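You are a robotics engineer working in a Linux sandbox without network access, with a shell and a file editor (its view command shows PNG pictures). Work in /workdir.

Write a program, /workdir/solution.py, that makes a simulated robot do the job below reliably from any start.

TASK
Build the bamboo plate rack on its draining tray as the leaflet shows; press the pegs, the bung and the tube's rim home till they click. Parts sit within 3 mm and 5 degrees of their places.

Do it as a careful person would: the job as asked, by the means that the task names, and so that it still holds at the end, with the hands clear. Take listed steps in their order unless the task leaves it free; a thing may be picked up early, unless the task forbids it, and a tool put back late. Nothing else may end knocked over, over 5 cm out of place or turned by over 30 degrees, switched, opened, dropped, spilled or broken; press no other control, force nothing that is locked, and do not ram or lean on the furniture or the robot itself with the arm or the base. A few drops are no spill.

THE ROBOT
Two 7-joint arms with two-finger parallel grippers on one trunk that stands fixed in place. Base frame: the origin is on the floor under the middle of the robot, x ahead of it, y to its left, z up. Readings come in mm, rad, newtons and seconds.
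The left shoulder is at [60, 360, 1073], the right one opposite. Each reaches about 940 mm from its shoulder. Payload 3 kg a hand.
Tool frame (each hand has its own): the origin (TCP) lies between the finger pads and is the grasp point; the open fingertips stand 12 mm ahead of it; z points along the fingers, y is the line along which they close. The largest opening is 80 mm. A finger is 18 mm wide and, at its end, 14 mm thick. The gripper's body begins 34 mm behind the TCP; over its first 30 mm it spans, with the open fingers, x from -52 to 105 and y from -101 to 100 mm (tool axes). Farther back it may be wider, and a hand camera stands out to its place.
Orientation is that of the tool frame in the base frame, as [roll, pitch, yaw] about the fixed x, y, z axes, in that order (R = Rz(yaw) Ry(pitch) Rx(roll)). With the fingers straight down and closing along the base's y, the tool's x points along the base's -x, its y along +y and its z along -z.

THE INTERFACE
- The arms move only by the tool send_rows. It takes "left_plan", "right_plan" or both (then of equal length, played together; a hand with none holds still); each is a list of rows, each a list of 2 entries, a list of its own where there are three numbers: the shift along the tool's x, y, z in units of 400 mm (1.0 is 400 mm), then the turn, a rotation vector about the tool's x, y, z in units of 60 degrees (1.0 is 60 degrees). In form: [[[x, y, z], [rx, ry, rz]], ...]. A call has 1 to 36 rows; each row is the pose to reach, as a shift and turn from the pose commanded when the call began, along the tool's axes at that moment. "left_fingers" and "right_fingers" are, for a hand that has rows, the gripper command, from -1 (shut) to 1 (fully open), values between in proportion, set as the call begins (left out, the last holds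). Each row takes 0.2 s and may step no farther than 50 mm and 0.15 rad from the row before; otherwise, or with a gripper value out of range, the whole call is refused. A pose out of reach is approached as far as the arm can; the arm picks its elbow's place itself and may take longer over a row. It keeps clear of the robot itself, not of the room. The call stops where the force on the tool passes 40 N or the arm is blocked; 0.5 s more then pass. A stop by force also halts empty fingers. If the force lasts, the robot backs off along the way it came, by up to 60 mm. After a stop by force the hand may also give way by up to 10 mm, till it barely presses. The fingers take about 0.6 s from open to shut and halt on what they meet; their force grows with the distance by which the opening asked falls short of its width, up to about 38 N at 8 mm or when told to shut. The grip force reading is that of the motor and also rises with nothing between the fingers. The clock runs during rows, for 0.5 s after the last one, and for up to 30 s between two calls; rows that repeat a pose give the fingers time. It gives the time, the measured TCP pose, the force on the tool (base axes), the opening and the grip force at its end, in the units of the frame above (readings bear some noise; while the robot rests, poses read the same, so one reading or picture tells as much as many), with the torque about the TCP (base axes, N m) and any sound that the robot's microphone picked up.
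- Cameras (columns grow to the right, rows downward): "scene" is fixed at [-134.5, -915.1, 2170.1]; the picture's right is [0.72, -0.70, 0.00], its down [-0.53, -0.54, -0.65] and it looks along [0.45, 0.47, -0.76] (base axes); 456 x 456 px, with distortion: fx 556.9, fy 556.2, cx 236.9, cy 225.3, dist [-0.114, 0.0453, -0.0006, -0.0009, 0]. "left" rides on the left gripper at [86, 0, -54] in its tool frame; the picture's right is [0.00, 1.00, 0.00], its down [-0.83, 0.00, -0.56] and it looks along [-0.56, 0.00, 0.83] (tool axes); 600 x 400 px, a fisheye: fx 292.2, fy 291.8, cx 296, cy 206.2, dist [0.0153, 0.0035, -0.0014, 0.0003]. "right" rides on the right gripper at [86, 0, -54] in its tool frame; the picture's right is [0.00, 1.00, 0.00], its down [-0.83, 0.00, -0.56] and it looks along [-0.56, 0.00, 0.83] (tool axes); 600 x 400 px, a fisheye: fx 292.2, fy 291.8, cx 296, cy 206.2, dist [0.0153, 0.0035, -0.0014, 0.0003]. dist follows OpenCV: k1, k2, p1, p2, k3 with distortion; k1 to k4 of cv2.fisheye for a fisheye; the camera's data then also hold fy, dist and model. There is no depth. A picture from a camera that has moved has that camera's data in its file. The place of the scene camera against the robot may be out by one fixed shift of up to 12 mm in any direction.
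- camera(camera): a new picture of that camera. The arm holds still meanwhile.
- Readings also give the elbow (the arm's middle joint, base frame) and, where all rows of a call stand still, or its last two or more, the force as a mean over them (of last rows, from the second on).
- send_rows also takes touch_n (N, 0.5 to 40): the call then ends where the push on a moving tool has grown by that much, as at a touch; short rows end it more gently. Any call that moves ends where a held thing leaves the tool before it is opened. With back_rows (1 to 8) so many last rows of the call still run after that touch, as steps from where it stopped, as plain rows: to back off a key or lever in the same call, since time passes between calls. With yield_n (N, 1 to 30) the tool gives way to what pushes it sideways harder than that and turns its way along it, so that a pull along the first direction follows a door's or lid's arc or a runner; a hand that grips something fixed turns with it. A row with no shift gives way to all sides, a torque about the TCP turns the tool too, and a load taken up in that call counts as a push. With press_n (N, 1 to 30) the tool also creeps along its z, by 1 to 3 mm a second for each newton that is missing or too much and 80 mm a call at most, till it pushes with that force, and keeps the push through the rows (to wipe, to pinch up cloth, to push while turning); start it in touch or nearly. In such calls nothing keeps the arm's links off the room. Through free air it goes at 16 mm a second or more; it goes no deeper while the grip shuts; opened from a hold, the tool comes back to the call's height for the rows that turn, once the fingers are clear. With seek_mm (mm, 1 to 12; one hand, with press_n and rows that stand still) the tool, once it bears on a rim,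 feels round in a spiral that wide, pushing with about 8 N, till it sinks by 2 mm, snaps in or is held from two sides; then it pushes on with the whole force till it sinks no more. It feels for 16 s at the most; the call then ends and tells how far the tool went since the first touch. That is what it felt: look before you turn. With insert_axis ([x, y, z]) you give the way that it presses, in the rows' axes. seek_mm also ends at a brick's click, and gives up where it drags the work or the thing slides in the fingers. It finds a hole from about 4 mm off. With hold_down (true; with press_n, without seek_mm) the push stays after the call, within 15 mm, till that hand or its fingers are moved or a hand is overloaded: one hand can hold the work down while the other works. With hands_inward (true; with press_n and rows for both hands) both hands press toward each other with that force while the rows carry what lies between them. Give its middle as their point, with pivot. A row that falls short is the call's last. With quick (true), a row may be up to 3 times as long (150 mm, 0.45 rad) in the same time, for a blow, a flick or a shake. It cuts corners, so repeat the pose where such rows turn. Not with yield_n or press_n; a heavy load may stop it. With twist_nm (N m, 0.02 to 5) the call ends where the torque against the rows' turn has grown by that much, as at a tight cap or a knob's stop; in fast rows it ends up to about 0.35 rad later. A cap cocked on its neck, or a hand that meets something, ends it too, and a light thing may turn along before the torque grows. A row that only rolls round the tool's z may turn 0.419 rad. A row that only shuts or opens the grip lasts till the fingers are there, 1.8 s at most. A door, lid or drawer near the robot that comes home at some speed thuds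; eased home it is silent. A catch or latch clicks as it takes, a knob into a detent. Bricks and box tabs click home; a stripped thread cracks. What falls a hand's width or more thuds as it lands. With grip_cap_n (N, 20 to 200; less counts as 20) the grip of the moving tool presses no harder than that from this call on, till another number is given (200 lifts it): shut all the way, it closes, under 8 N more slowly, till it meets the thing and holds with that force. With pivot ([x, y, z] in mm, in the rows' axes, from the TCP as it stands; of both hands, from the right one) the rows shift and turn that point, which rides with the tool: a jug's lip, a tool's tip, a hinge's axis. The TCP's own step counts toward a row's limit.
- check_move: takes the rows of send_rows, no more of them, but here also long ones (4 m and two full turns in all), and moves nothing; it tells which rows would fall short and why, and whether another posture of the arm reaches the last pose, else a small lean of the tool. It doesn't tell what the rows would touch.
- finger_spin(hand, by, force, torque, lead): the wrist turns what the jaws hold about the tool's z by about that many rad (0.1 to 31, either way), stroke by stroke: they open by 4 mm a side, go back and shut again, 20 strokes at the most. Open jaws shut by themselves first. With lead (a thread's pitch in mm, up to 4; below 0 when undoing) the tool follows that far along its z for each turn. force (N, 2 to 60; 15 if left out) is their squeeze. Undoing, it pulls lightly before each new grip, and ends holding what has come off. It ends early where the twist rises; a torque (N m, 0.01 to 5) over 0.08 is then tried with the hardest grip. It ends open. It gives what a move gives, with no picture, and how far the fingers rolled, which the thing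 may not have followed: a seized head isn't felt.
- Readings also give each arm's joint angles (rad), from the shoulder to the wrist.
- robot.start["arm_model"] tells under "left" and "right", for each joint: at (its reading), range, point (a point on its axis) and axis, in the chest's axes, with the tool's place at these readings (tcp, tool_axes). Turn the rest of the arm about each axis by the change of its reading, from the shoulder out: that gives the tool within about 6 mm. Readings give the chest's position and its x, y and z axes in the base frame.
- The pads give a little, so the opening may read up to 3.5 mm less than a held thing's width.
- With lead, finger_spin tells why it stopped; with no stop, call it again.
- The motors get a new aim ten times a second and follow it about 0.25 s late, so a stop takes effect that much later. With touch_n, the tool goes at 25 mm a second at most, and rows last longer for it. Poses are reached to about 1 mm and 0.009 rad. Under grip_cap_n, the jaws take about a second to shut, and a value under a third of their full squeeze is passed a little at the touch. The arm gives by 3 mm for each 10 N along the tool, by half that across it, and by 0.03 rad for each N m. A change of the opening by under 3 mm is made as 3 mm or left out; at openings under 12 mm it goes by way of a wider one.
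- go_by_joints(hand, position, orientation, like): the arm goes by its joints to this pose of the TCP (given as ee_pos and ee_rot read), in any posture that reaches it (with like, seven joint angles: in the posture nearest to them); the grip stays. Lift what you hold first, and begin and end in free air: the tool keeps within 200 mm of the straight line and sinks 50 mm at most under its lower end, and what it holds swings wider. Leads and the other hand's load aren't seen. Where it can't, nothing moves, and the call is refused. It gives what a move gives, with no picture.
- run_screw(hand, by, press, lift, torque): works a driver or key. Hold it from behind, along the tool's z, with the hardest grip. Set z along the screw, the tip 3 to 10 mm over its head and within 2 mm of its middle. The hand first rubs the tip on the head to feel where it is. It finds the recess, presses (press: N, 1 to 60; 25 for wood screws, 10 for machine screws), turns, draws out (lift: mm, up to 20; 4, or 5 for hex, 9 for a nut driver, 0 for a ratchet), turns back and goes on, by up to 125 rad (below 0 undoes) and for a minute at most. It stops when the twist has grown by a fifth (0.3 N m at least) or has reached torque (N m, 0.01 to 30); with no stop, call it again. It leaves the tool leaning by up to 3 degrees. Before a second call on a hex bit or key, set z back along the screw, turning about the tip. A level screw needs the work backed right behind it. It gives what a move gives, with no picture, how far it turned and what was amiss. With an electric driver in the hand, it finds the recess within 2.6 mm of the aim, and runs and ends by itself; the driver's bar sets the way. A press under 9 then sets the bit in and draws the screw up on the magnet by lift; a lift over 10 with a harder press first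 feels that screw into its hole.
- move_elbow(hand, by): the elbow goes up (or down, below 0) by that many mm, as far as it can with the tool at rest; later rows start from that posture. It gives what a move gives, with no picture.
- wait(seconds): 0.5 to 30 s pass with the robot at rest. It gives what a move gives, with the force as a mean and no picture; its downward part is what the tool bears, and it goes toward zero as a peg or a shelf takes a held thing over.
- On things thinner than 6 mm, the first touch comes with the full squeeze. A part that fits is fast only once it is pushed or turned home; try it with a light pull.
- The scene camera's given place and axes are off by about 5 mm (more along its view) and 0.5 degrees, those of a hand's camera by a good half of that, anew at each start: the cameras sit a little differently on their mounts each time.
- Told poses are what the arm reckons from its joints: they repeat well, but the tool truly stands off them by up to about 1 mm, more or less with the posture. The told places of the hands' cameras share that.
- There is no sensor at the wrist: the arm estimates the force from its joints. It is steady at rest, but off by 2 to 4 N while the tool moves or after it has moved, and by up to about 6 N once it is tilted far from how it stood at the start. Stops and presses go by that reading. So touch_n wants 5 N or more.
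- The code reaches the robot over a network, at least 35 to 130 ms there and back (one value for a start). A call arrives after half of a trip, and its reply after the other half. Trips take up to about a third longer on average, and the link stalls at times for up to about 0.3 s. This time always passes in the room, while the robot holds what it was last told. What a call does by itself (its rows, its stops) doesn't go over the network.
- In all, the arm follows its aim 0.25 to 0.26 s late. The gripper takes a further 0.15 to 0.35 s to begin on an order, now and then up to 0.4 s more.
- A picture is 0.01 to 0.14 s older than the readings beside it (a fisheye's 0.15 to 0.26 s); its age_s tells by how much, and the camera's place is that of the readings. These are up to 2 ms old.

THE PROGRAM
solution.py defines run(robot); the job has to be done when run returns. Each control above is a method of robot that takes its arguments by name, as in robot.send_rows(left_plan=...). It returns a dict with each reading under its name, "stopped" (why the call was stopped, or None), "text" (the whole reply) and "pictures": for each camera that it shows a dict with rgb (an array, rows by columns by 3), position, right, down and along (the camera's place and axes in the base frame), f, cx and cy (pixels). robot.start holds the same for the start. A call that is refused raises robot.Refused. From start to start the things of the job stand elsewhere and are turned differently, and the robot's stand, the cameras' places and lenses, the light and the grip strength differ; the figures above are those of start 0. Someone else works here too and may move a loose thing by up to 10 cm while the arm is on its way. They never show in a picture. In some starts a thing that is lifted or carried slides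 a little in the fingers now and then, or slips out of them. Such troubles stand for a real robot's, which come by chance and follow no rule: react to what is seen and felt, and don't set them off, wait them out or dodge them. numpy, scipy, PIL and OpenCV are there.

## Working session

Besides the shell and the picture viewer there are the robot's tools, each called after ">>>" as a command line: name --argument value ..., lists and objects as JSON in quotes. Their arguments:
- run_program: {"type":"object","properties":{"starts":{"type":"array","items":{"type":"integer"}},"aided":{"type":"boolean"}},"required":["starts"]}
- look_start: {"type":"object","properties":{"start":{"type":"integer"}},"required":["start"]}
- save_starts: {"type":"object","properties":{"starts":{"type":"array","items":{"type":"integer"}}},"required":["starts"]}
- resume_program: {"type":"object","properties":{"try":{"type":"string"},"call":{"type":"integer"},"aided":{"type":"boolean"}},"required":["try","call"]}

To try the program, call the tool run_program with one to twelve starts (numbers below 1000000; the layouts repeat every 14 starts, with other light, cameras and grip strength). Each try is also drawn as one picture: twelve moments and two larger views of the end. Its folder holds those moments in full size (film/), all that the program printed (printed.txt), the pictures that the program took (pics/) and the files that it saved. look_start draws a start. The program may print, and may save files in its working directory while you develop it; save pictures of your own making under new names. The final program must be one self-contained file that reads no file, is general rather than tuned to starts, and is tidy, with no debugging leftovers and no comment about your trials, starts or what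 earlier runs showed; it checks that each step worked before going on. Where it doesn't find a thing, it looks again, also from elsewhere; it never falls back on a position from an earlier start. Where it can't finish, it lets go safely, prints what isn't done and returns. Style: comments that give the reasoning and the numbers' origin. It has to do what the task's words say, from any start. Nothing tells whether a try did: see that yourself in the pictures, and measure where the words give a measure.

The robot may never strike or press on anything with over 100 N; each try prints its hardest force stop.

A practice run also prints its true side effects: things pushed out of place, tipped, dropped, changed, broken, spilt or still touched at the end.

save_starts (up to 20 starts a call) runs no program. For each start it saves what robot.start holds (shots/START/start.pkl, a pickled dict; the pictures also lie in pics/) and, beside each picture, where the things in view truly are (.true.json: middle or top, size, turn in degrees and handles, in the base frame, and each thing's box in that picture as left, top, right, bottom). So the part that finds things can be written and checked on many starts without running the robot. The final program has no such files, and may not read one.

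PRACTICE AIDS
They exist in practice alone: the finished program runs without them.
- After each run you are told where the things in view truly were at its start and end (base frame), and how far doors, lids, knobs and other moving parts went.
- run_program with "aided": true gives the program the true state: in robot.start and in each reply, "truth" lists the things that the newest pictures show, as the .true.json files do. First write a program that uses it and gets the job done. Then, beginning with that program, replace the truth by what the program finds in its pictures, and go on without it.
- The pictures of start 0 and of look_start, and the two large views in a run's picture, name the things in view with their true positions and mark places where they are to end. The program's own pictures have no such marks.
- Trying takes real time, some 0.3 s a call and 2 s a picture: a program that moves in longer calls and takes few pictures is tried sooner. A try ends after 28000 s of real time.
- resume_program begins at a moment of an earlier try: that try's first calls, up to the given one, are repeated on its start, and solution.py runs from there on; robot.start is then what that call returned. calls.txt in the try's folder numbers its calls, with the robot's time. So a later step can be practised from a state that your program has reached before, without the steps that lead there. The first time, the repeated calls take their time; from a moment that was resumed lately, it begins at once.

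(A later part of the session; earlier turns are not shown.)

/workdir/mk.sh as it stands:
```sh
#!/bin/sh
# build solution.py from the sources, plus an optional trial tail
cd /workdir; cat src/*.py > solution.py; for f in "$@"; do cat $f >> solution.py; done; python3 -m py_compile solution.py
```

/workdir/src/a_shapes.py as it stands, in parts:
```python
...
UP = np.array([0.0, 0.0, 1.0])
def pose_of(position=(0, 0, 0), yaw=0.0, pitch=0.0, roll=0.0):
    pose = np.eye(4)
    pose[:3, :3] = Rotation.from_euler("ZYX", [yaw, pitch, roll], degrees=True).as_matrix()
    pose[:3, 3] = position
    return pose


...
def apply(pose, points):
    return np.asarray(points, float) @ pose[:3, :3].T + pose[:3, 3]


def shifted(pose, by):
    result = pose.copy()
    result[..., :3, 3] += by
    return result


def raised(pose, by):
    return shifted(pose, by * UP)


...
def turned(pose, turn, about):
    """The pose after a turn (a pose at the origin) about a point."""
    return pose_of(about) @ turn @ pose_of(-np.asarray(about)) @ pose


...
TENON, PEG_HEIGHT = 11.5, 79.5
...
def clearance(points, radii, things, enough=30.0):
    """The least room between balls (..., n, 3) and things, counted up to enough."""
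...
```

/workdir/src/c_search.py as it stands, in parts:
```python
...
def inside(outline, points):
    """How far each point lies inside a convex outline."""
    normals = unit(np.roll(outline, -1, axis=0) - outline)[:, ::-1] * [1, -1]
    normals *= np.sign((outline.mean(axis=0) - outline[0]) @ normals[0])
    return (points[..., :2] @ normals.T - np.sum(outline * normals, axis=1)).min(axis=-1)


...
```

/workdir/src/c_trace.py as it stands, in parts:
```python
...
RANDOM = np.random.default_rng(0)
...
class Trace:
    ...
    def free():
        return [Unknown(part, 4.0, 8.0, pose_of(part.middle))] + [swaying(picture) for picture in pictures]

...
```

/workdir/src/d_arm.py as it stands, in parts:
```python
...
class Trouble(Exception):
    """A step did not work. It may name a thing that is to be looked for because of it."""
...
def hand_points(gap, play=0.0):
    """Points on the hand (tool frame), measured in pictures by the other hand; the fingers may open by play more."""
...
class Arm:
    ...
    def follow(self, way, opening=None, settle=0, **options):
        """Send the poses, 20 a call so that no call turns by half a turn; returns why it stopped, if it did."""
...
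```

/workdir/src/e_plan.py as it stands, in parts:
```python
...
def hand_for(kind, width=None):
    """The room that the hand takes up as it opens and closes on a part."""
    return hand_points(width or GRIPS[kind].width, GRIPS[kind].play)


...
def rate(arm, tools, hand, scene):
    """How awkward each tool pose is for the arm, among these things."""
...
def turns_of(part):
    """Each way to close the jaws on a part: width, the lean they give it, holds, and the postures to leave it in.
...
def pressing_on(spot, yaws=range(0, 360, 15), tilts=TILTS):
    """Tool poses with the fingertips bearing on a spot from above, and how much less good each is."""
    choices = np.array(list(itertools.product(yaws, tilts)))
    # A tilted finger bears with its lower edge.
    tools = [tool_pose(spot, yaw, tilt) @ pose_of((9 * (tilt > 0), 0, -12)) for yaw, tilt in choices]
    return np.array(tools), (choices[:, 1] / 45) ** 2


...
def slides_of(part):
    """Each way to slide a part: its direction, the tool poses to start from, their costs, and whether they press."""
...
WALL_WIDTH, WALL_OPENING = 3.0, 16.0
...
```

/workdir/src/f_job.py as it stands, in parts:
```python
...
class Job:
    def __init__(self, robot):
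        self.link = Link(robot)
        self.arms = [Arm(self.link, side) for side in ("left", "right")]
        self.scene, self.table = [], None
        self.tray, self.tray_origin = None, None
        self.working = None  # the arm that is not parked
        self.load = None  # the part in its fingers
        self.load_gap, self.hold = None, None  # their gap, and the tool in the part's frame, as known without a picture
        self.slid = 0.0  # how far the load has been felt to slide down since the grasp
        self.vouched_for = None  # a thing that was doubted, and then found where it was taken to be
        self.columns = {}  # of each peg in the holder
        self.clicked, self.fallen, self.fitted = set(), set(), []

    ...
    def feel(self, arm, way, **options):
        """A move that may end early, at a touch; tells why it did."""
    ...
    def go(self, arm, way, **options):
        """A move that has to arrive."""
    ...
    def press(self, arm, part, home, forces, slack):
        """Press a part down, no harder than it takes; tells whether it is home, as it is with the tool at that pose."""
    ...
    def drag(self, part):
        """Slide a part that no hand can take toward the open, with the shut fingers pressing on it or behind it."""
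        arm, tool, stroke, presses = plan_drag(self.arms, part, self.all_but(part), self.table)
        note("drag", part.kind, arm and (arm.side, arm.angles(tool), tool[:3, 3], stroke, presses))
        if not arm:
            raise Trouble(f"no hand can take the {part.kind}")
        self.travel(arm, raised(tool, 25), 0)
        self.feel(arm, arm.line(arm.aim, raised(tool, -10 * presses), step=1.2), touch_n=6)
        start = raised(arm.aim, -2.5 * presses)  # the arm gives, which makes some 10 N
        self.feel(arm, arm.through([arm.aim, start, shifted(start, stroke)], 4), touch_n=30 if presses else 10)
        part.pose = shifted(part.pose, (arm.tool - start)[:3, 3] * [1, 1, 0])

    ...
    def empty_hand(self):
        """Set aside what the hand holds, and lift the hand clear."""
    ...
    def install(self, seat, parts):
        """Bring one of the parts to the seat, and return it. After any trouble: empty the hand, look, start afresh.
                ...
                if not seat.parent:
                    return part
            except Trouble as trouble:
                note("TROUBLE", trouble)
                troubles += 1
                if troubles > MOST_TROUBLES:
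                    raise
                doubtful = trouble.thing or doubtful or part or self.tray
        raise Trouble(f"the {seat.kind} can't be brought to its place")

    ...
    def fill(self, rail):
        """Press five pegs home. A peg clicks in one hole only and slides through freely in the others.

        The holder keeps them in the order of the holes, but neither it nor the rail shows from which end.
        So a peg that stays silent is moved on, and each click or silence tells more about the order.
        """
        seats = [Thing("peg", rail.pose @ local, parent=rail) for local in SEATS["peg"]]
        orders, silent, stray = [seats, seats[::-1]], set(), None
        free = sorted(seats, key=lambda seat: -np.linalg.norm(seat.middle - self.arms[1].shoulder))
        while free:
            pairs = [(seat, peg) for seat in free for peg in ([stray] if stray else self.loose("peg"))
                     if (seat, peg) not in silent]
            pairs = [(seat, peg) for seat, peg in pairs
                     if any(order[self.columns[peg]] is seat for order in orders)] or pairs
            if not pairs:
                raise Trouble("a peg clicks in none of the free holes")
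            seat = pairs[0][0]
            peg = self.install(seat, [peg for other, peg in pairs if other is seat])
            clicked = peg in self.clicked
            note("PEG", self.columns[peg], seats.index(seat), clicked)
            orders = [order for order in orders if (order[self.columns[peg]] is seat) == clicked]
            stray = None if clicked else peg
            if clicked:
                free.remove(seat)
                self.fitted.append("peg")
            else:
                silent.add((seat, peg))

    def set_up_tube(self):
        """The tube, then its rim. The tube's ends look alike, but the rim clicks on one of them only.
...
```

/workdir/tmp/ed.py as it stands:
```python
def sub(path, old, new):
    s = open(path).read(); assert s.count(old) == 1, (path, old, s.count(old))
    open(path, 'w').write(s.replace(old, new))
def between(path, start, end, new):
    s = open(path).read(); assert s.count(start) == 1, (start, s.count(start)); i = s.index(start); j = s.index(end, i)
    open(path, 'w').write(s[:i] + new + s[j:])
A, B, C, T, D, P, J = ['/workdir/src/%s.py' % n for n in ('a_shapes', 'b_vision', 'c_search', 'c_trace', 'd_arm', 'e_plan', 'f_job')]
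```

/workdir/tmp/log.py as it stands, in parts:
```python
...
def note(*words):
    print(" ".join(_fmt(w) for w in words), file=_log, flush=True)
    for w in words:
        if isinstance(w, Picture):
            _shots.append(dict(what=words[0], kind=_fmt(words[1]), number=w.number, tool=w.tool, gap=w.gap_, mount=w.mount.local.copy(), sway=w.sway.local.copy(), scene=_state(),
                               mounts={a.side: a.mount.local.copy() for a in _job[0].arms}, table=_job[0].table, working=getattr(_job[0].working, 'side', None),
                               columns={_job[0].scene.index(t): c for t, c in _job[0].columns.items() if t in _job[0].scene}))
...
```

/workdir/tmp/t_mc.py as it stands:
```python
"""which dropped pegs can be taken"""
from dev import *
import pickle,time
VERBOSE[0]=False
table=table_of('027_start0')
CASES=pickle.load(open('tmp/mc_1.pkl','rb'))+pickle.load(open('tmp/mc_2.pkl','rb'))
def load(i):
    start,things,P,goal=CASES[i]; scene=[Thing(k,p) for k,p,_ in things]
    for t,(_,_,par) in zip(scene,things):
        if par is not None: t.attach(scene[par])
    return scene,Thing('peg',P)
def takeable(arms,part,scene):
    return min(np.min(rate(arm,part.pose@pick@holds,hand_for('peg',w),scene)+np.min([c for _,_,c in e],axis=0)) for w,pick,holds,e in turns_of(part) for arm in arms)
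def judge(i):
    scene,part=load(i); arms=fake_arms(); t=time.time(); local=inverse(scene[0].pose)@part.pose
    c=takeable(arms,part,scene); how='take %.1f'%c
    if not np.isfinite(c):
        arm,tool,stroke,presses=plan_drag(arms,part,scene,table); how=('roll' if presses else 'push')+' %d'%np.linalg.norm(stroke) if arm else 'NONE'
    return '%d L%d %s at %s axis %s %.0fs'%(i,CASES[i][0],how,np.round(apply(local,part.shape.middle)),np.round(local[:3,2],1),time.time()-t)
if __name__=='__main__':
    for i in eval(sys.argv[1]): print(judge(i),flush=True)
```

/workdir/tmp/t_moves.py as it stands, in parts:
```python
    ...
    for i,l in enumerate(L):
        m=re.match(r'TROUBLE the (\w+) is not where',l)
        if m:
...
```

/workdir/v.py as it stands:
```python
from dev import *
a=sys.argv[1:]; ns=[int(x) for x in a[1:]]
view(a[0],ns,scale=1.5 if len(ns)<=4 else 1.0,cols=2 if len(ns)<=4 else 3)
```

```bash
cd /workdir && python3 - <<'E'
exec(open('tmp/ed.py').read())
between(P,'''def slides_of(''','''WALL_WIDTH, WALL_OPENING''','''# A way to slide a part: how it lies as it goes, the direction, and the tool poses to start from, with their costs.
Slide = namedtuple("Slide", "pose way tools costs presses")


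def drags_of(part):
    """The shut fingertips may press on a part's top and draw it any way."""
    points = part.points
    tops = points[points[:, 2] > points[:, 2].max() - 0.5]
    middle, presses = tops.mean(axis=0), []
    for spot in [middle, *(middle + 0.8 * (RANDOM.permutation(tops)[:6] - middle))]:
        tools, costs = pressing_on(spot)  # the farther from its middle, the more it will swing round
        presses += zip(costs / 3 + np.linalg.norm(spot - middle) / 60, tools)
    costs, tools = map(np.array, zip(*presses))
    return [Slide(part.pose, pose_of(yaw=yaw)[:3, 0], tools, costs, True) for yaw in range(0, 360, 20)]


def shoves_of(peg):
    """Fingertips only skid along a lying peg. So they push it from behind, or lie flat on it and roll it."""
    for quarter in range(4):
        for askew in (0,) if quarter % 2 else range(-21, 22, 7):  # the walls of a narrow gap turn it their way
            pose = turned(peg.pose, pose_of(yaw=askew), peg.middle)
            yaws = np.degrees(np.arctan2(pose[1, 2], pose[0, 2])) + 90 * np.arange(quarter, quarter + 4)
            way = pose_of(yaw=yaws[0])[:3, 0]
            rear = peg.middle - 6.5 * way if quarter % 2 else apply(pose, (0, 0, PEG_HEIGHT * quarter / 2))
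            tools, costs = pressing_on(rear - 19 * way, yaws)
            # They reach 3 mm under its axis, or else stay high enough to pass over the tray's wall.
            yield Slide(pose, way, np.vstack([raised(tools, -3), raised(tools, 2.5)]),
                        np.r_[costs, costs + 1] / 3 + abs(askew) / 10, False)
            if quarter % 2:
                yield Slide(pose, way, *pressing_on(peg.middle + 6.5 * UP, yaws, [0]), True)


def plan_drag(arms, part, scene, table):
    """How to slide a part that no hand can take toward where one can: arm, tool pose, stroke, and whether to press."""
    best, is_peg = (np.inf, None, None, None, None), part.kind == "peg"
    holds = [(width, pick @ hold) for width, pick, holds, _ in turns_of(part) for hold in holds]
    if np.ptp(part.points[:, 2]) > 60 or not holds:  # a tall one would only fall over
        return best[1:]
    hand = hand_for(part.kind, max(width for width, _ in holds))
    holds = np.array([holds[index][1] for index in RANDOM.permutation(len(holds))[:300]])
    for slide, length in itertools.product((shoves_of if is_peg else drags_of)(part), (12, 25, 50, 80, 120, 170)):
        shift, points = length * slide.way, apply(slide.pose, part.shape.points)
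        on_way = points + np.linspace(2 * UP, shift + 2 * UP, length // 4)[1:, None]
        if clearance(on_way, 0, scene).min() < -1 or inside(table, points + shift).min() < 0:
            continue
        cost = length / 60 + min(rate(arm, shifted(slide.pose, shift) @ holds, hand, scene).min() for arm in arms)
        # A peg may stray or jam, so it goes by short strokes. It rolls half as far as the fingers go.
        stroke = slide.way * min(2 * length if slide.presses else length + 7, 45) if is_peg else shift
        for arm in arms if cost < best[0] else ():
            rated = cost + slide.costs + rate(arm, slide.tools, hand_points(0), scene + [part] * (not slide.presses))
            tools, rated = slide.tools[np.argsort(rated)[:100]], np.sort(rated)[:100]
            rated += np.maximum(*(rate(arm, shifted(tools, stroke / by), hand_points(0), scene) for by in (1, 2)))
            best = min(best, (rated.min(), arm, tools[rated.argmin()], stroke, slide.presses), key=lambda entry: entry[0])
    return best[1:]


''')
E
L=$(grep -v take tmp/mc1.txt | awk '{printf "%s,",$1}')
(./py tmp/t_mc.py "[$L][0::2]" > tmp/o1.txt 2>&1 &  ./py tmp/t_mc.py "[$L][1::2]" > tmp/o2.txt 2>&1; wait); cat tmp/o1.txt tmp/o2.txt | sort -n > tmp/mc2.txt; awk '{print $3}' tmp/mc2.txt | sort | uniq -c; grep NONE tmp/mc2.txt | awk '{printf "%s,",$1}'; awk '{print $NF}' tmp/mc2.txt | sort -n | tail -2
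```

```text
     34 NONE
     20 push
      4 roll
2,3,4,7,44,49,59,63,76,82,84,85,86,90,92,108,120,121,123,124,135,142,145,146,147,149,166,167,168,174,175,176,178,179,28s
29s
```

```bash
cd /workdir && python3 - <<'E'
exec(open('tmp/ed.py').read())
sub(J,'''            raise Trouble(f"no hand can take the {part.kind}")''','''            raise Trouble(f"no hand can take the {part.kind}", part)''')
sub(J,'''        raise Trouble(f"the {seat.kind} can't be brought to its place")''','''        raise Trouble(f"the {seat.kind} can't be brought to its place", part)''')
sub(J,'''        self.clicked, self.fallen, self.fitted = set(), set(), []''','''        self.clicked, self.fallen, self.put_off, self.fitted = set(), set(), set(), []''')
sub(J,'''            if not pairs:
                raise Trouble("a peg clicks in none of the free holes")
            seat = pairs[0][0]
            peg = self.install(seat, [peg for other, peg in pairs if other is seat])
''','''            pairs = [(seat, peg) for seat, peg in pairs if peg not in self.put_off] or pairs
            if not pairs:
                raise Trouble("a peg clicks in none of the free holes")
            seat, stray = pairs[0][0], None
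            try:
                peg = self.install(seat, [peg for other, peg in pairs if other is seat])
            except Trouble as trouble:  # a fallen peg that can't be had now may come free as the holder empties
                if trouble.thing not in self.columns.keys() - self.put_off:
                    raise
                self.put_off.add(trouble.thing)
                self.empty_hand()
                continue
''')
sub(J,'''            stray = None if clicked else peg
            if clicked:
                free.remove(seat)
                self.fitted.append("peg")
            else:
                silent.add((seat, peg))
''','''            if clicked:
                free.remove(seat)
                self.fitted.append("peg")
            else:
                silent.add((seat, peg))
                stray = peg
''')
E
cat > tmp/droppeg.py <<'E'

# development: let pegs fall on their way, to try the recovery
import time as _time
_seed = int(_time.time() * 1000) % 100000; _rng = np.random.default_rng(_seed); note("seed", _seed)
_take, _go, _armed, _dropped = Job.take, Job.go, [False], set()
def _take2(self, part, plan):
    _take(self, part, plan); _armed[0] = part.kind == "peg" and part not in _dropped and _rng.random() < 0.45; _dropped.add(part)
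def _go2(self, arm, way, **options):
    if self.load and _armed[0]:
        _armed[0] = False; k = int(_rng.integers(3, max(4, 0.7 * len(way))))
        self.feel(arm, way[:k]); note("DROP", self.load.kind, k, len(way), self.load.middle)
        arm.follow(way[k:k + 2], min(arm.gap + 10, 80), settle=1); arm.follow([arm.aim], 0, settle=4)
        self.feel(arm, [arm.aim])
    return _go(self, arm, way, **options)
_fill = Job.fill
def _fill2(self, rail):
    try: _fill(self, rail)
    except Trouble as e: note("TROUBLE", "GAVE UP", e); print("gave up:", e); self.empty_hand()
Job.take, Job.go, Job.fill = _take2, _go2, _fill2
Job.set_up_tube = lambda self: None
E
./mk.sh tmp/log.py tmp/droppeg.py
```

```text
(no output)
```

>>> run_program --starts '[1,2,3,4,6,8]'

```text
start 1: the program ran to its end; ended at 1743 s after 765 calls; force stops 0; side effects: none; picture: runs/056_start1/film.png
truly, at the start (base frame, mm): draining tray middle [749.0, -100.0, 751.0], turned -88.0 degrees; rack foot middle [597.0, 28.0, 752.0], turned -105.0 degrees; rack rail middle [793.0, 184.0, 751.0], turned -8.0 degrees; rack foot middle [735.0, 126.0, 752.0], turned 2.0 degrees; rack rail middle [888.0, 377.0, 751.0], turned -147.0 degrees; drain sieve middle [562.0, -290.0, 744.0], turned -8.0 degrees; chopstick tube middle [705.0, -525.0, 792.0], turned -17.0 degrees; rack peg middle [684.0, -311.0, 784.0], turned -95.0 degrees; rack peg middle [728.0, -315.0, 784.0], turned -95.0 degrees; rack peg middle [772.0, -318.0, 784.0], turned -95.0 degrees; rack peg middle [816.0, -322.0, 784.0], turned -95.0 degrees; rack peg middle [860.0, -326.0, 784.0], turned -95.0 degrees; rack peg middle [681.0, -355.0, 784.0], turned -95.0 degrees; rack peg middle [725.0,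 -359.0, 784.0], turned -95.0 degrees; rack peg middle [769.0, -362.0, 784.0], turned -95.0 degrees; rack peg middle [812.0, -366.0, 784.0], turned -95.0 degrees
truly, at the end (base frame, mm): draining tray middle [750.0, -99.0, 751.0], turned -88.0 degrees; rack foot middle [752.0, -157.0, 756.0], turned -178.0 degrees; rack rail middle [787.0, -60.0, 765.0], turned -88.0 degrees; rack foot middle [745.0, 35.0, 756.0], turned 2.0 degrees; rack rail middle [710.0, -63.0, 765.0], turned 92.0 degrees; drain sieve middle [789.0, -219.0, 748.0], turned -6.0 degrees; chopstick tube middle [705.0, -525.0, 792.0], turned -17.0 degrees; rack peg middle [784.0, 12.0, 804.0], turned -58.0 degrees; rack peg middle [785.0, -24.0, 804.0], turned -164.0 degrees; rack peg middle [710.0, -62.0, 804.0], turned -89.0 degrees; rack peg middle [709.0, -26.0, 804.0], turned -103.0 degrees; rack peg middle [789.0, -132.0, 804.0], turned 61.0 degrees; rack peg middle [713.0, -135.0, 805.0], turned -88.0 degrees; rack peg middle [712.0, -99.0, 804.0], turned 55.0 degrees; rack peg middle [787.0, -60.0, 804.0], turned -103.0 degrees; rack peg middle [788.0, -96.0, 804.0], turned -103.0 degrees
The rack is built.

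start 2: the program ran to its end; ended at 1613 s after 720 calls; force stops 0; side effects: none; picture: runs/056_start2/film.png
truly, at the start (base frame, mm): draining tray middle [762.0, -68.0, 751.0], turned -91.0 degrees; rack foot middle [601.0, 42.0, 752.0], turned -105.0 degrees; rack rail middle [754.0, 314.0, 751.0], turned 0.0 degrees; rack foot middle [833.0, 207.0, 752.0], turned 55.0 degrees; rack rail middle [731.0, 464.0, 751.0], turned -19.0 degrees; drain sieve middle [580.0, -150.0, 744.0], turned 30.0 degrees; chopstick tube middle [629.0, -369.0, 792.0], turned -37.0 degrees; rack peg middle [740.0, -285.0, 784.0], turned -91.0 degrees; rack peg middle [784.0, -285.0, 784.0], turned -91.0 degrees; rack peg middle [828.0, -286.0, 784.0], turned -91.0 degrees; rack peg middle [872.0, -287.0, 784.0], turned -91.0 degrees; rack peg middle [916.0, -287.0, 784.0], turned -91.0 degrees; rack peg middle [739.0, -328.0, 784.0], turned -91.0 degrees; rack peg middle [783.0, -329.0, 784.0], turned -91.0 degrees; rack peg middle [827.0, -330.0, 784.0], turned -91.0 degrees; rack peg middle [871.0, -331.0, 784.0], turned -91.0 degrees
truly, at the end (base frame, mm): draining tray middle [762.0, -67.0, 751.0], turned -91.0 degrees; rack foot middle [764.0, 67.0, 756.0], turned 179.0 degrees; rack rail middle [724.0, -28.0, 765.0], turned 89.0 degrees; rack foot middle [760.0, -125.0, 756.0], turned -1.0 degrees; rack rail middle [800.0, -30.0, 765.0], turned -91.0 degrees; drain sieve middle [794.0, -190.0, 748.0], turned 28.0 degrees; chopstick tube middle [629.0, -369.0, 792.0], turned -37.0 degrees; rack peg middle [802.0, 42.0, 804.0], turned -31.0 degrees; rack peg middle [801.0, 6.0, 804.0], turned -31.0 degrees; rack peg middle [800.0, -30.0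, 804.0], turned -46.0 degrees; rack peg middle [800.0, -66.0, 804.0], turned 73.0 degrees; rack peg middle [799.0, -102.0, 804.0], turned 44.0 degrees; rack peg middle [723.0, -100.0, 804.0], turned 104.0 degrees; rack peg middle [786.0, -325.0, 784.0], turned -91.0 degrees; rack peg middle [830.0, -326.0, 784.0], turned -91.0 degrees; rack peg middle [874.0, -327.0, 784.0], turned -91.0 degrees
gave up: the peg is nowhere to be seen
The rack is built.

start 3: the program ran to its end; ended at 1144 s after 504 calls; force stops 0; side effects: none; picture: runs/056_start3/film.png
truly, at the start (base frame, mm): draining tray middle [761.0, -61.0, 751.0], turned -87.0 degrees; rack foot middle [853.0, 146.0, 752.0], turned -173.0 degrees; rack rail middle [821.0, 428.0, 751.0], turned 162.0 degrees; rack foot middle [707.0, 293.0, 752.0], turned 1.0 degrees; rack rail middle [921.0, 244.0, 751.0], turned 11.0 degrees; drain sieve middle [638.0, -488.0, 744.0], turned 161.0 degrees; chopstick tube middle [882.0, -451.0, 792.0], turned -58.0 degrees; rack peg middle [649.0, -273.0, 784.0], turned -106.0 degrees; rack peg middle [691.0, -286.0, 784.0], turned -106.0 degrees; rack peg middle [734.0, -298.0, 784.0], turned -106.0 degrees; rack peg middle [776.0, -311.0, 784.0], turned -106.0 degrees; rack peg middle [818.0, -323.0, 784.0], turned -106.0 degrees; rack peg middle [637.0, -316.0, 784.0], turned -106.0 degrees; rack peg middle [679.0, -328.0, 784.0], turned -106.0 degrees; rack peg middle [721.0, -341.0, 784.0], turned -106.0 degrees; rack peg middle [763.0, -353.0, 784.0], turned -106.0 degrees
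truly, at the end (base frame, mm): draining tray middle [762.0, -61.0, 751.0], turned -87.0 degrees; rack foot middle [764.0, -120.0, 756.0], turned -177.0 degrees; rack rail middle [797.0, -22.0, 765.0], turned 93.0 degrees; rack foot middle [755.0, 72.0, 756.0], turned 3.0 degrees; rack rail middle [721.0, -26.0, 765.0], turned -87.0 degrees; drain sieve middle [802.0, -182.0, 748.0], turned 163.0 degrees; chopstick tube middle [882.0, -451.0, 792.0], turned -58.0 degrees; rack peg middle [801.0, -94.0, 804.0], turned -27.0 degrees; rack peg middle [799.0, -58.0, 804.0], turned -102.0 degrees; rack peg middle [721.0, -26.0, 804.0], turned 92.0 degrees; rack peg middle [723.0, -62.0, 804.0], turned -110.0 degrees; rack peg middle [725.0, -98.0, 804.0], turned -102.0 degrees; rack peg middle [718.0, 46.0, 804.0], turned -102.0 degrees; rack peg middle [720.0, 10.0, 804.0], turned -99.0 degrees; rack peg middle [797.0, -22.0, 804.0], turned 167.0 degrees; rack peg middle [796.0, 14.0, 804.0], turned 153.0 degrees
The rack is built.

start 4: the program ran to its end; ended at 1906 s after 844 calls; force stops 0; side effects: none; picture: runs/056_start4/film.png
truly, at the start (base frame, mm): draining tray middle [763.0, -51.0, 751.0], turned -179.0 degrees; rack foot middle [832.0, 93.0, 752.0], turned -3.0 degrees; rack rail middle [760.0, 245.0, 751.0], turned 0.0 degrees; rack foot middle [609.0, 151.0, 752.0], turned 151.0 degrees; rack rail middle [711.0, 373.0, 751.0], turned 135.0 degrees; drain sieve middle [583.0, -537.0, 744.0], turned -25.0 degrees; chopstick tube middle [892.0, -231.0, 792.0], turned -20.0 degrees; rack peg middle [717.0, -385.0, 784.0], turned -68.0 degrees; rack peg middle [758.0, -368.0, 784.0], turned -68.0 degrees; rack peg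 middle [799.0, -352.0, 784.0], turned -68.0 degrees; rack peg middle [839.0, -335.0, 784.0], turned -68.0 degrees; rack peg middle [880.0, -318.0, 784.0], turned -68.0 degrees; rack peg middle [734.0, -426.0, 784.0], turned -68.0 degrees; rack peg middle [775.0, -409.0, 784.0], turned -68.0 degrees; rack peg middle [816.0, -392.0, 784.0], turned -68.0 degrees; rack peg middle [856.0, -376.0, 784.0], turned -68.0 degrees
truly, at the end (base frame, mm): draining tray middle [719.0, -64.0, 751.0], turned -178.0 degrees; rack foot middle [660.0, -66.0, 756.0], turned 92.0 degrees; rack rail middle [757.0, -101.0, 765.0], turned 1.0 degrees; rack foot middle [852.0, -61.0, 756.0], turned -88.0 degrees; rack rail middle [755.0, -26.0, 765.0], turned -178.0 degrees; drain sieve middle [598.0, -101.0, 748.0], turned -22.0 degrees; chopstick tube middle [892.0, -231.0, 792.0], turned -20.0 degrees; rack peg middle [685.0, -103.0, 804.0], turned -73.0 degrees; rack peg middle [846.0, -232.0, 747.0], turned 145.0 degrees; rack peg middle [787.0, -331.0, 784.0], turned -57.0 degrees; rack peg middle [824.0, -311.0, 784.0], turned -49.0 degrees; rack peg middle [683.0, -28.0, 804.0], turned 167.0 degrees; rack peg middle [827.0, -24.0, 804.0], turned -59.0 degrees; rack peg middle [791.0, -25.0, 804.0], turned 175.0 degrees; rack peg middle [755.0, -26.0, 804.0], turned 137.0 degrees; rack peg middle [719.0, -27.0, 804.0], turned -40.0 degrees
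gave up: the peg is nowhere to be seen
The rack is built.

start 6: the program ran to its end; ended at 1501 s after 647 calls; force stops 0; side effects: none; picture: runs/056_start6/film.png
truly, at the start (base frame, mm): draining tray middle [717.0, 95.0, 751.0], turned 15.0 degrees; rack foot middle [692.0, 317.0, 752.0], turned -13.0 degrees; rack rail middle [704.0, 440.0, 751.0], turned -4.0 degrees; rack foot middle [891.0, 282.0, 752.0], turned 21.0 degrees; rack rail middle [790.0, 563.0, 751.0], turned 30.0 degrees; drain sieve middle [742.0, -355.0, 744.0], turned 59.0 degrees; chopstick tube middle [579.0, -156.0, 792.0], turned 121.0 degrees; rack peg middle [681.0, -88.0, 784.0], turned -92.0 degrees; rack peg middle [725.0, -89.0, 784.0], turned -92.0 degrees; rack peg middle [769.0, -90.0, 784.0], turned -92.0 degrees; rack peg middle [813.0, -92.0, 784.0], turned -92.0 degrees; rack peg middle [857.0, -93.0, 784.0], turned -92.0 degrees; rack peg middle [680.0, -132.0, 784.0], turned -92.0 degrees; rack peg middle [724.0, -133.0, 784.0], turned -92.0 degrees; rack peg middle [768.0, -134.0, 784.0], turned -92.0 degrees; rack peg middle [812.0, -136.0, 784.0], turned -92.0 degrees
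truly, at the end (base frame, mm): draining tray middle [716.0, 93.0, 751.0], turned 15.0 degrees; rack foot middle [586.0, 60.0, 756.0], turned -75.0 degrees; rack rail middle [688.0, 48.0, 765.0], turned 15.0 degrees; rack foot middle [772.0, 109.0, 756.0], turned -75.0 degrees; rack rail middle [669.0, 121.0, 765.0], turned 15.0 degrees; drain sieve middle [827.0, 157.0, 748.0], turned 58.0 degrees; chopstick tube middle [579.0, -156.0, 792.0], turned 121.0 degrees; rack peg middle [600.0, 103.0, 804.0], turned 105.0 degrees; rack peg middle [653.0, 39.0, 804.0], turned -31.0 degrees; rack peg middle [688.0, 48.0, 804.0], turned -90.0 degrees; rack peg middle [758.0, 66.0, 804.0], turned -90.0 degrees; rack peg middle [618.0, 30.0, 804.0], turned -45.0 degrees; rack peg middle [723.0, 57.0, 804.0], turned -91.0 degrees; rack peg middle [739.0, 139.0, 804.0], turned -74.0 degrees; tube rim middle [935.0, -286.0, 746.0], turned 16.0 degrees; drain bung middle [848.0, 74.0, 755.0], turned 117.0 degrees
The rack is built.

start 8: the program ran to its end; ended at 1330 s after 584 calls; force stops 0; side effects: none; picture: runs/056_start8/film.png
truly, at the start (base frame, mm): draining tray middle [758.0, 36.0, 751.0], turned -91.0 degrees; rack foot middle [849.0, 274.0, 752.0], turned -6.0 degrees; rack rail middle [786.0, 376.0, 751.0], turned 1.0 degrees; rack foot middle [650.0, 332.0, 752.0], turned -4.0 degrees; rack rail middle [703.0, 469.0, 751.0], turned 17.0 degrees; drain sieve middle [699.0, -350.0, 744.0], turned -119.0 degrees; chopstick tube middle [819.0, -418.0, 792.0], turned 54.0 degrees; rack peg middle [672.0, -173.0, 784.0], turned -90.0 degrees; rack peg middle [716.0, -173.0, 784.0], turned -90.0 degrees; rack peg middle [760.0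, -173.0, 784.0], turned -90.0 degrees; rack peg middle [804.0, -173.0, 784.0], turned -90.0 degrees; rack peg middle [848.0, -173.0, 784.0], turned -90.0 degrees; rack peg middle [672.0, -217.0, 784.0], turned -90.0 degrees; rack peg middle [716.0, -217.0, 784.0], turned -90.0 degrees; rack peg middle [760.0, -217.0, 784.0], turned -90.0 degrees; rack peg middle [804.0, -217.0, 784.0], turned -90.0 degrees
truly, at the end (base frame, mm): draining tray middle [762.0, 36.0, 751.0], turned -91.0 degrees; rack foot middle [761.0, -22.0, 756.0], turned -1.0 degrees; rack rail middle [801.0, 74.0, 765.0], turned -91.0 degrees; rack foot middle [765.0, 170.0, 756.0], turned -1.0 degrees; rack rail middle [724.0, 75.0, 765.0], turned -91.0 degrees; drain sieve middle [794.0, -86.0, 748.0], turned -121.0 degrees; chopstick tube middle [819.0, -418.0, 792.0], turned 54.0 degrees; rack peg middle [802.0, 146.0, 804.0], turned -77.0 degrees; rack peg middle [801.0, 110.0, 804.0], turned 164.0 degrees; rack peg middle [801.0, 74.0, 804.0], turned -2.0 degrees; rack peg middle [800.0, 38.0, 804.0], turned -46.0 degrees; rack peg middle [799.0, 2.0, 804.0], turned -45.0 degrees; rack peg middle [726.0, 147.0, 804.0], turned -76.0 degrees; rack peg middle [725.0, 111.0, 804.0], turned -171.0 degrees; rack peg middle [725.0, 75.0, 804.0], turned -70.0 degrees; rack peg middle [724.0, 39.0, 804.0], turned -76.0 degrees
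The rack is built.
```

```bash
cd /workdir && for s in 1 2 3 4 6 8; do echo "== $s"; ./lg 056_start$s 170 | grep -E "^(DROP|found peg|drag|TROUBLE|plan peg.*False|PEG)| heard: .*thud" | grep -v "slipped out" | sed -E 's/^found peg \(\(peg True\)\)/f/; s/^plan peg (l|r)[a-z]* ([0-9.]+).*/mv\1\2/; s/^PEG.*True/ok/; s/^PEG.*False/silent/; s/^DROP peg [0-9]+ [0-9]+/\nDROP/; s/.*heard: .*thud.*/THUD/; s/TROUBLE the /T:/; s/\.[0-9]+([] ])/\1/g' | tr '\n' ' ' | sed 's/DROP/\nDROP/g' | cut -c1-520; echo; done
```

```text
== 1
ok  
DROP [746 -110 840] f [750 -130 764] [-0 -0 0] pic370 mvr5.93 f [662 201 779] [0. -0. 1.] pic394 ok ok ok ok silent ok  
DROP [719 -321 827] f [699 -311 793 ] [-0. 0 1. ] pic532 T:peg is not where it was f [700 -311 793 ] [-0. 0 1. ] pic545 ok ok  
DROP [770 -321 800] f [770 -319 779] [0 -0 1. ] pic612 ok  
DROP [734 -194 838] f [736 -209 750. ] [-0 0 -0. ] pic670 mvr10.62 f [658 157 746 ] [-0 0 0. ] pic694 mvr5.01 f [658 202 779] [-0. 0. 1.] pic720 ok 

== 2
T:rail is not where it was ok ok ok  
DROP [873 -283 826] f [858 -282 797 ] [-0 0 1. ] pic313 T:peg is not where it was f [860 -277 793] [-0. -0 1. ] pic324 ok ok  
DROP [740 -322 826] f [683 -295 746] [1. 0. -0.] pic384 mvr9.63 f [739 -480 746] [1. 0. -0.] pic406 mvr5.15 T:arm fell short of its way f [739 -480 746] [1. 0. -0.] pic419 mvr6.50 f [861 -561 779] [-0. 0. 1.] pic442 silent ok found peg ((peg False)) [752 -273 779] [-0. -0. 1.] pic496 found peg ((peg False)) [752 -273 779] [-0. -0. 1.] pic522 T:peg is nowhere to be seen found peg ((peg False)) [752 -273 779] [-0. -0. 1.] pic531 found peg ((peg False)) [752 -273 779] [-0. -0. 1.] pic557 T:peg is nowhere to be seen fo

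== 3
T:foot is not where it was silent ok ok ok ok ok ok  
DROP [669 -293 827] f [669 -288 793] [0. 0 1. ] pic338 ok  
DROP [741 -298 801] f [742 -297 779] [-0. 0. 1.] pic378 T:arm fell short of its way f [742 -296 779] [-0. 0. 1.] pic391 ok  
DROP [760 -237 827] f [750 -205 782] [0. -0. 1.] pic444 ok ok 

== 4
silent ok ok  
DROP [840 -335 814] found peg ((peg False)) [834 -317 779] [0. -0. 1.] pic250 found peg ((peg False)) [834 -317 779] [0. -0. 1.] pic276 T:peg is nowhere to be seen found peg ((peg False)) [834 -317 779] [0. -0. 1.] pic285 found peg ((peg False)) [834 -317 779] [0. -0. 1.] pic311 T:peg is nowhere to be seen found peg ((peg False)) [834 -317 779] [0. -0. 1.] pic320 found peg ((peg False)) [834 -317 779] [0. -0. 1.] pic346 T:peg is nowhere to be seen found peg ((peg False)) [834 -317 779] [0. -0. 1.] pic355 found peg 
DROP [762. -250 817] f [848 -232 746] [1. -0. 0.] pic489 drag peg None TROUBLE no hand can take the peg found peg ((peg True) (peg True)) [847 -233 746] [1. -0. -0.] pic498 drag peg None TROUBLE no hand can take the peg f [847 -233 746] [1. -0. -0.] pic507 drag peg None TROUBLE no hand can take the peg f [847 -233 746] [1. -0. -0.] pic516 drag peg None TROUBLE no hand can take the peg f [847 -233 746] [1. -0. -0.] pic525 drag peg None TROUBLE no hand can take the peg f [847 -233 746] [1. -0. -0.] pic534 drag peg No
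DROP [713 -135 844] f [717 -121 782] [0. 0. 1.] pic554 ok  
DROP [796 -304 841] f [789 -243 746] [-1. -0 -0. ] pic594 drag peg (right [179 34. 0. ] [789 -302 758] [0 32. 0. ] False) f [789 -216 746] [1. 0 0. ] pic607 mvr10.71 f [660 -280 746] [1. 0 -0. ] pic627 mvl5.26 f [661 -280 779] [-0. 0. 1.] pic654 ok  
DROP [781 -142 839] f [774 -120 782] [0. 0. 1.] pic694 ok T:holder is not where it was  
DROP [764 -270 812] f [699 -291 746] [-1. 0. -0.] pic743 mvr9.87 T:arm fell short of its way f [699 -290 746] [-1. 0. -0.] pic756 mvr10.08 f [822 -559 746] [-1. 0. 0.] pic779 mvr5.18 f [821 -560 779] [-0. 0. 1.] pic800 ok 

== 6
 
DROP [690 -33 827] f [701 -5 759] [0 -0 -0] pic178 mvl9.93 f [661 360 746] [1. -0 -0. ] pic199 mvl5.19 f [660 360 779] [-0. -0. 1.] pic224 silent ok ok  
DROP [814 -91 801] f [815 -90 779] [0. 0. 1.] pic310 T:peg is not where it was f [815 -89 779] [0. 0. 1.] pic321 ok ok ok  
DROP [670 -1 827] f [684 7 782] [-0. 0. 1.] pic413 silent ok ok ok ok  
DROP [725 -88 826] f [721 -32 752] [-0 0. 0 ] pic545 mvr10.13 f [622 -398 746] [-1. 0. 0.] pic568 mvr5.29 f [623 -440 779] [0. 0. 1.] pic591 ok 

== 8
drag bung None TROUBLE no hand can take the bung ok  
DROP [732 -97 827] f [748 -57 762] [-0 0 0] pic275 mvl10.51 f [662 320 779] [-0. 0. 1.] pic298 ok ok ok ok ok  
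DROP [683 -171 827] f [675 -159 793] [0. 0 1. ] pic427 ok  
DROP [757 -215 826] f [711 -167 758] [1. -0. 0] pic466 mvr10.92 f [622 -483 779] [-0. -0. 1.] pic486 ok ok  
DROP [824 -184 827] f [817 -174 793] [0 0 1. ] pic543 ok 
```

```bash
cd /workdir && ./lg 056_start4 170 | grep -v "round view" | grep -A22 -m1 "^DROP" | cut -c1-150; ./lg 056_start2 170 | grep -v "round view" | grep -B22 -m1 "peg False)) " | cut -c1-150; ./py v.py 056_start4 244 250 >/dev/null; cp tmp/a.png tmp/b.png; ./py v.py 056_start2 490 496 > /dev/null; python3 -c "
from PIL import Image
a=Image.open('tmp/b.png'); b=Image.open('tmp/a.png'); c=Image.new('RGB',(1800,1200)); c.paste(a,(0,0)); c.paste(b,(0,600)); c.resize((1500,1000)).save('tmp/a.png')"
```

```text
DROP peg 4 23 [840.16 -335.16 814.45]
SLIPPED peg [834.95 -317.05 779.26]
TROUBLE the peg slipped out of the fingers
 fits tube ((0.89 229.89))
refit tube True ([0.23 0.15 -0. ] [-0. -0. 0.]) pic250
 fits holder ((0.84 875.29))
refit holder True ([0.36 -0.28 -0. ] [-0. 0. 0.01]) pic250
 trace peg 0.80 [894.76 -229.21 831.88] [-0.46 -0.28 0.84]
 fits peg ((0.12 7.84) (0.00 0.00))
 fits peg ((0.18 2.22) (0.22 9.49) (0.00 0.00) (0.10 82.91))
 trace peg 0.60 [841.32 -339.54 791.17] [-0.18 0.18 0.97]
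 fits peg ((0.19 60.56) (0.28 49.19))
 fits peg ((0.21 37.01) (0.25 44.09) (0.29 48.41) (0.10 82.91))
 trace peg 0.55 [903.02 -224.12 844.99] [-0.47 -0.26 0.84]
 fits peg ((0.16 8.66) (0.40 2.81))
 fits peg ((0.00 2.02) (0.26 10.23) (0.23 2.41) (0.10 82.91))
found peg ((peg False)) [834.95 -317.05 779.26] [0. -0. 1.] pic250
 fits tube ((0.89 303.53))
refit tube True ([0.23 -0.48 -0. ] [0. 0. 0.]) pic276
 trace peg 0.80 [889.48 -241.02 830.75] [0.02 0.34 0.94]
 fits peg ((0.27 14.79) (0.66 3.21))
 fits peg ((0.08 10.91) (0.12 21.47) (0.29 2.46) (0.05 72.17))
 trace peg 0.63 [889.34 -216.53 827.08] [0.23 -0.09 0.97]
 view (1.41 0.25) 24.00 65.42
 view (1.33 0.24) 24.77 87.40
 view (0.65 0.21) 28.25 107.50
 view (0.65 0.23) 24.77 113.39
 view (1.08 0.24) 23.98 101.28
 view (1.52 0.28) 24.69 78.87
 #487 t1120.0 send r n20 p[753.1 -273.1 852.2] F[1.5 0.1 -0.4] q3=0.22 gap0.0 row 1: the held thing left the tool; the commanded pose is now the measu
SLIPPED peg [752.98 -273.88 779.25]
TROUBLE the peg slipped out of the fingers
 fits tray ((0.94 1791.14))
refit tray True ([1. 0.34 -0. ] [0. 0. -0.03]) pic496
 fits holder ((0.94 1078.69))
refit holder True ([0.75 1.5 -0. ] [-0. 0. 0.41]) pic496
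 trace peg 0.78 [806.4 -294.61 759.2 ] [0.98 -0.18 -0. ]
 fits peg ((0.15 54.67) (0.13 52.69))
 fits peg ((0.00 0.00) (0.00 0.00) (0.10 48.01) (0.06 52.43))
 trace peg 0.65 [627.78 -371.3 832. ] [0.36 0.3 0.88]
 fits peg ((0.18 8.97) (1.00 0.39))
 fits peg ((0.00 0.00) (0.21 7.91) (0.00 0.00) (0.06 52.43))
 trace peg 0.65 [799.51 -289.45 775.62] [-0.95 0.3 -0.07]
 fits peg ((0.09 59.05) (0.08 56.61))
 fits peg ((0.00 0.00) (0.00 0.00) (0.07 57.52) (0.06 52.43))
found peg ((peg False)) [752.98 -273.88 779.25] [-0. -0. 1.] pic496
```

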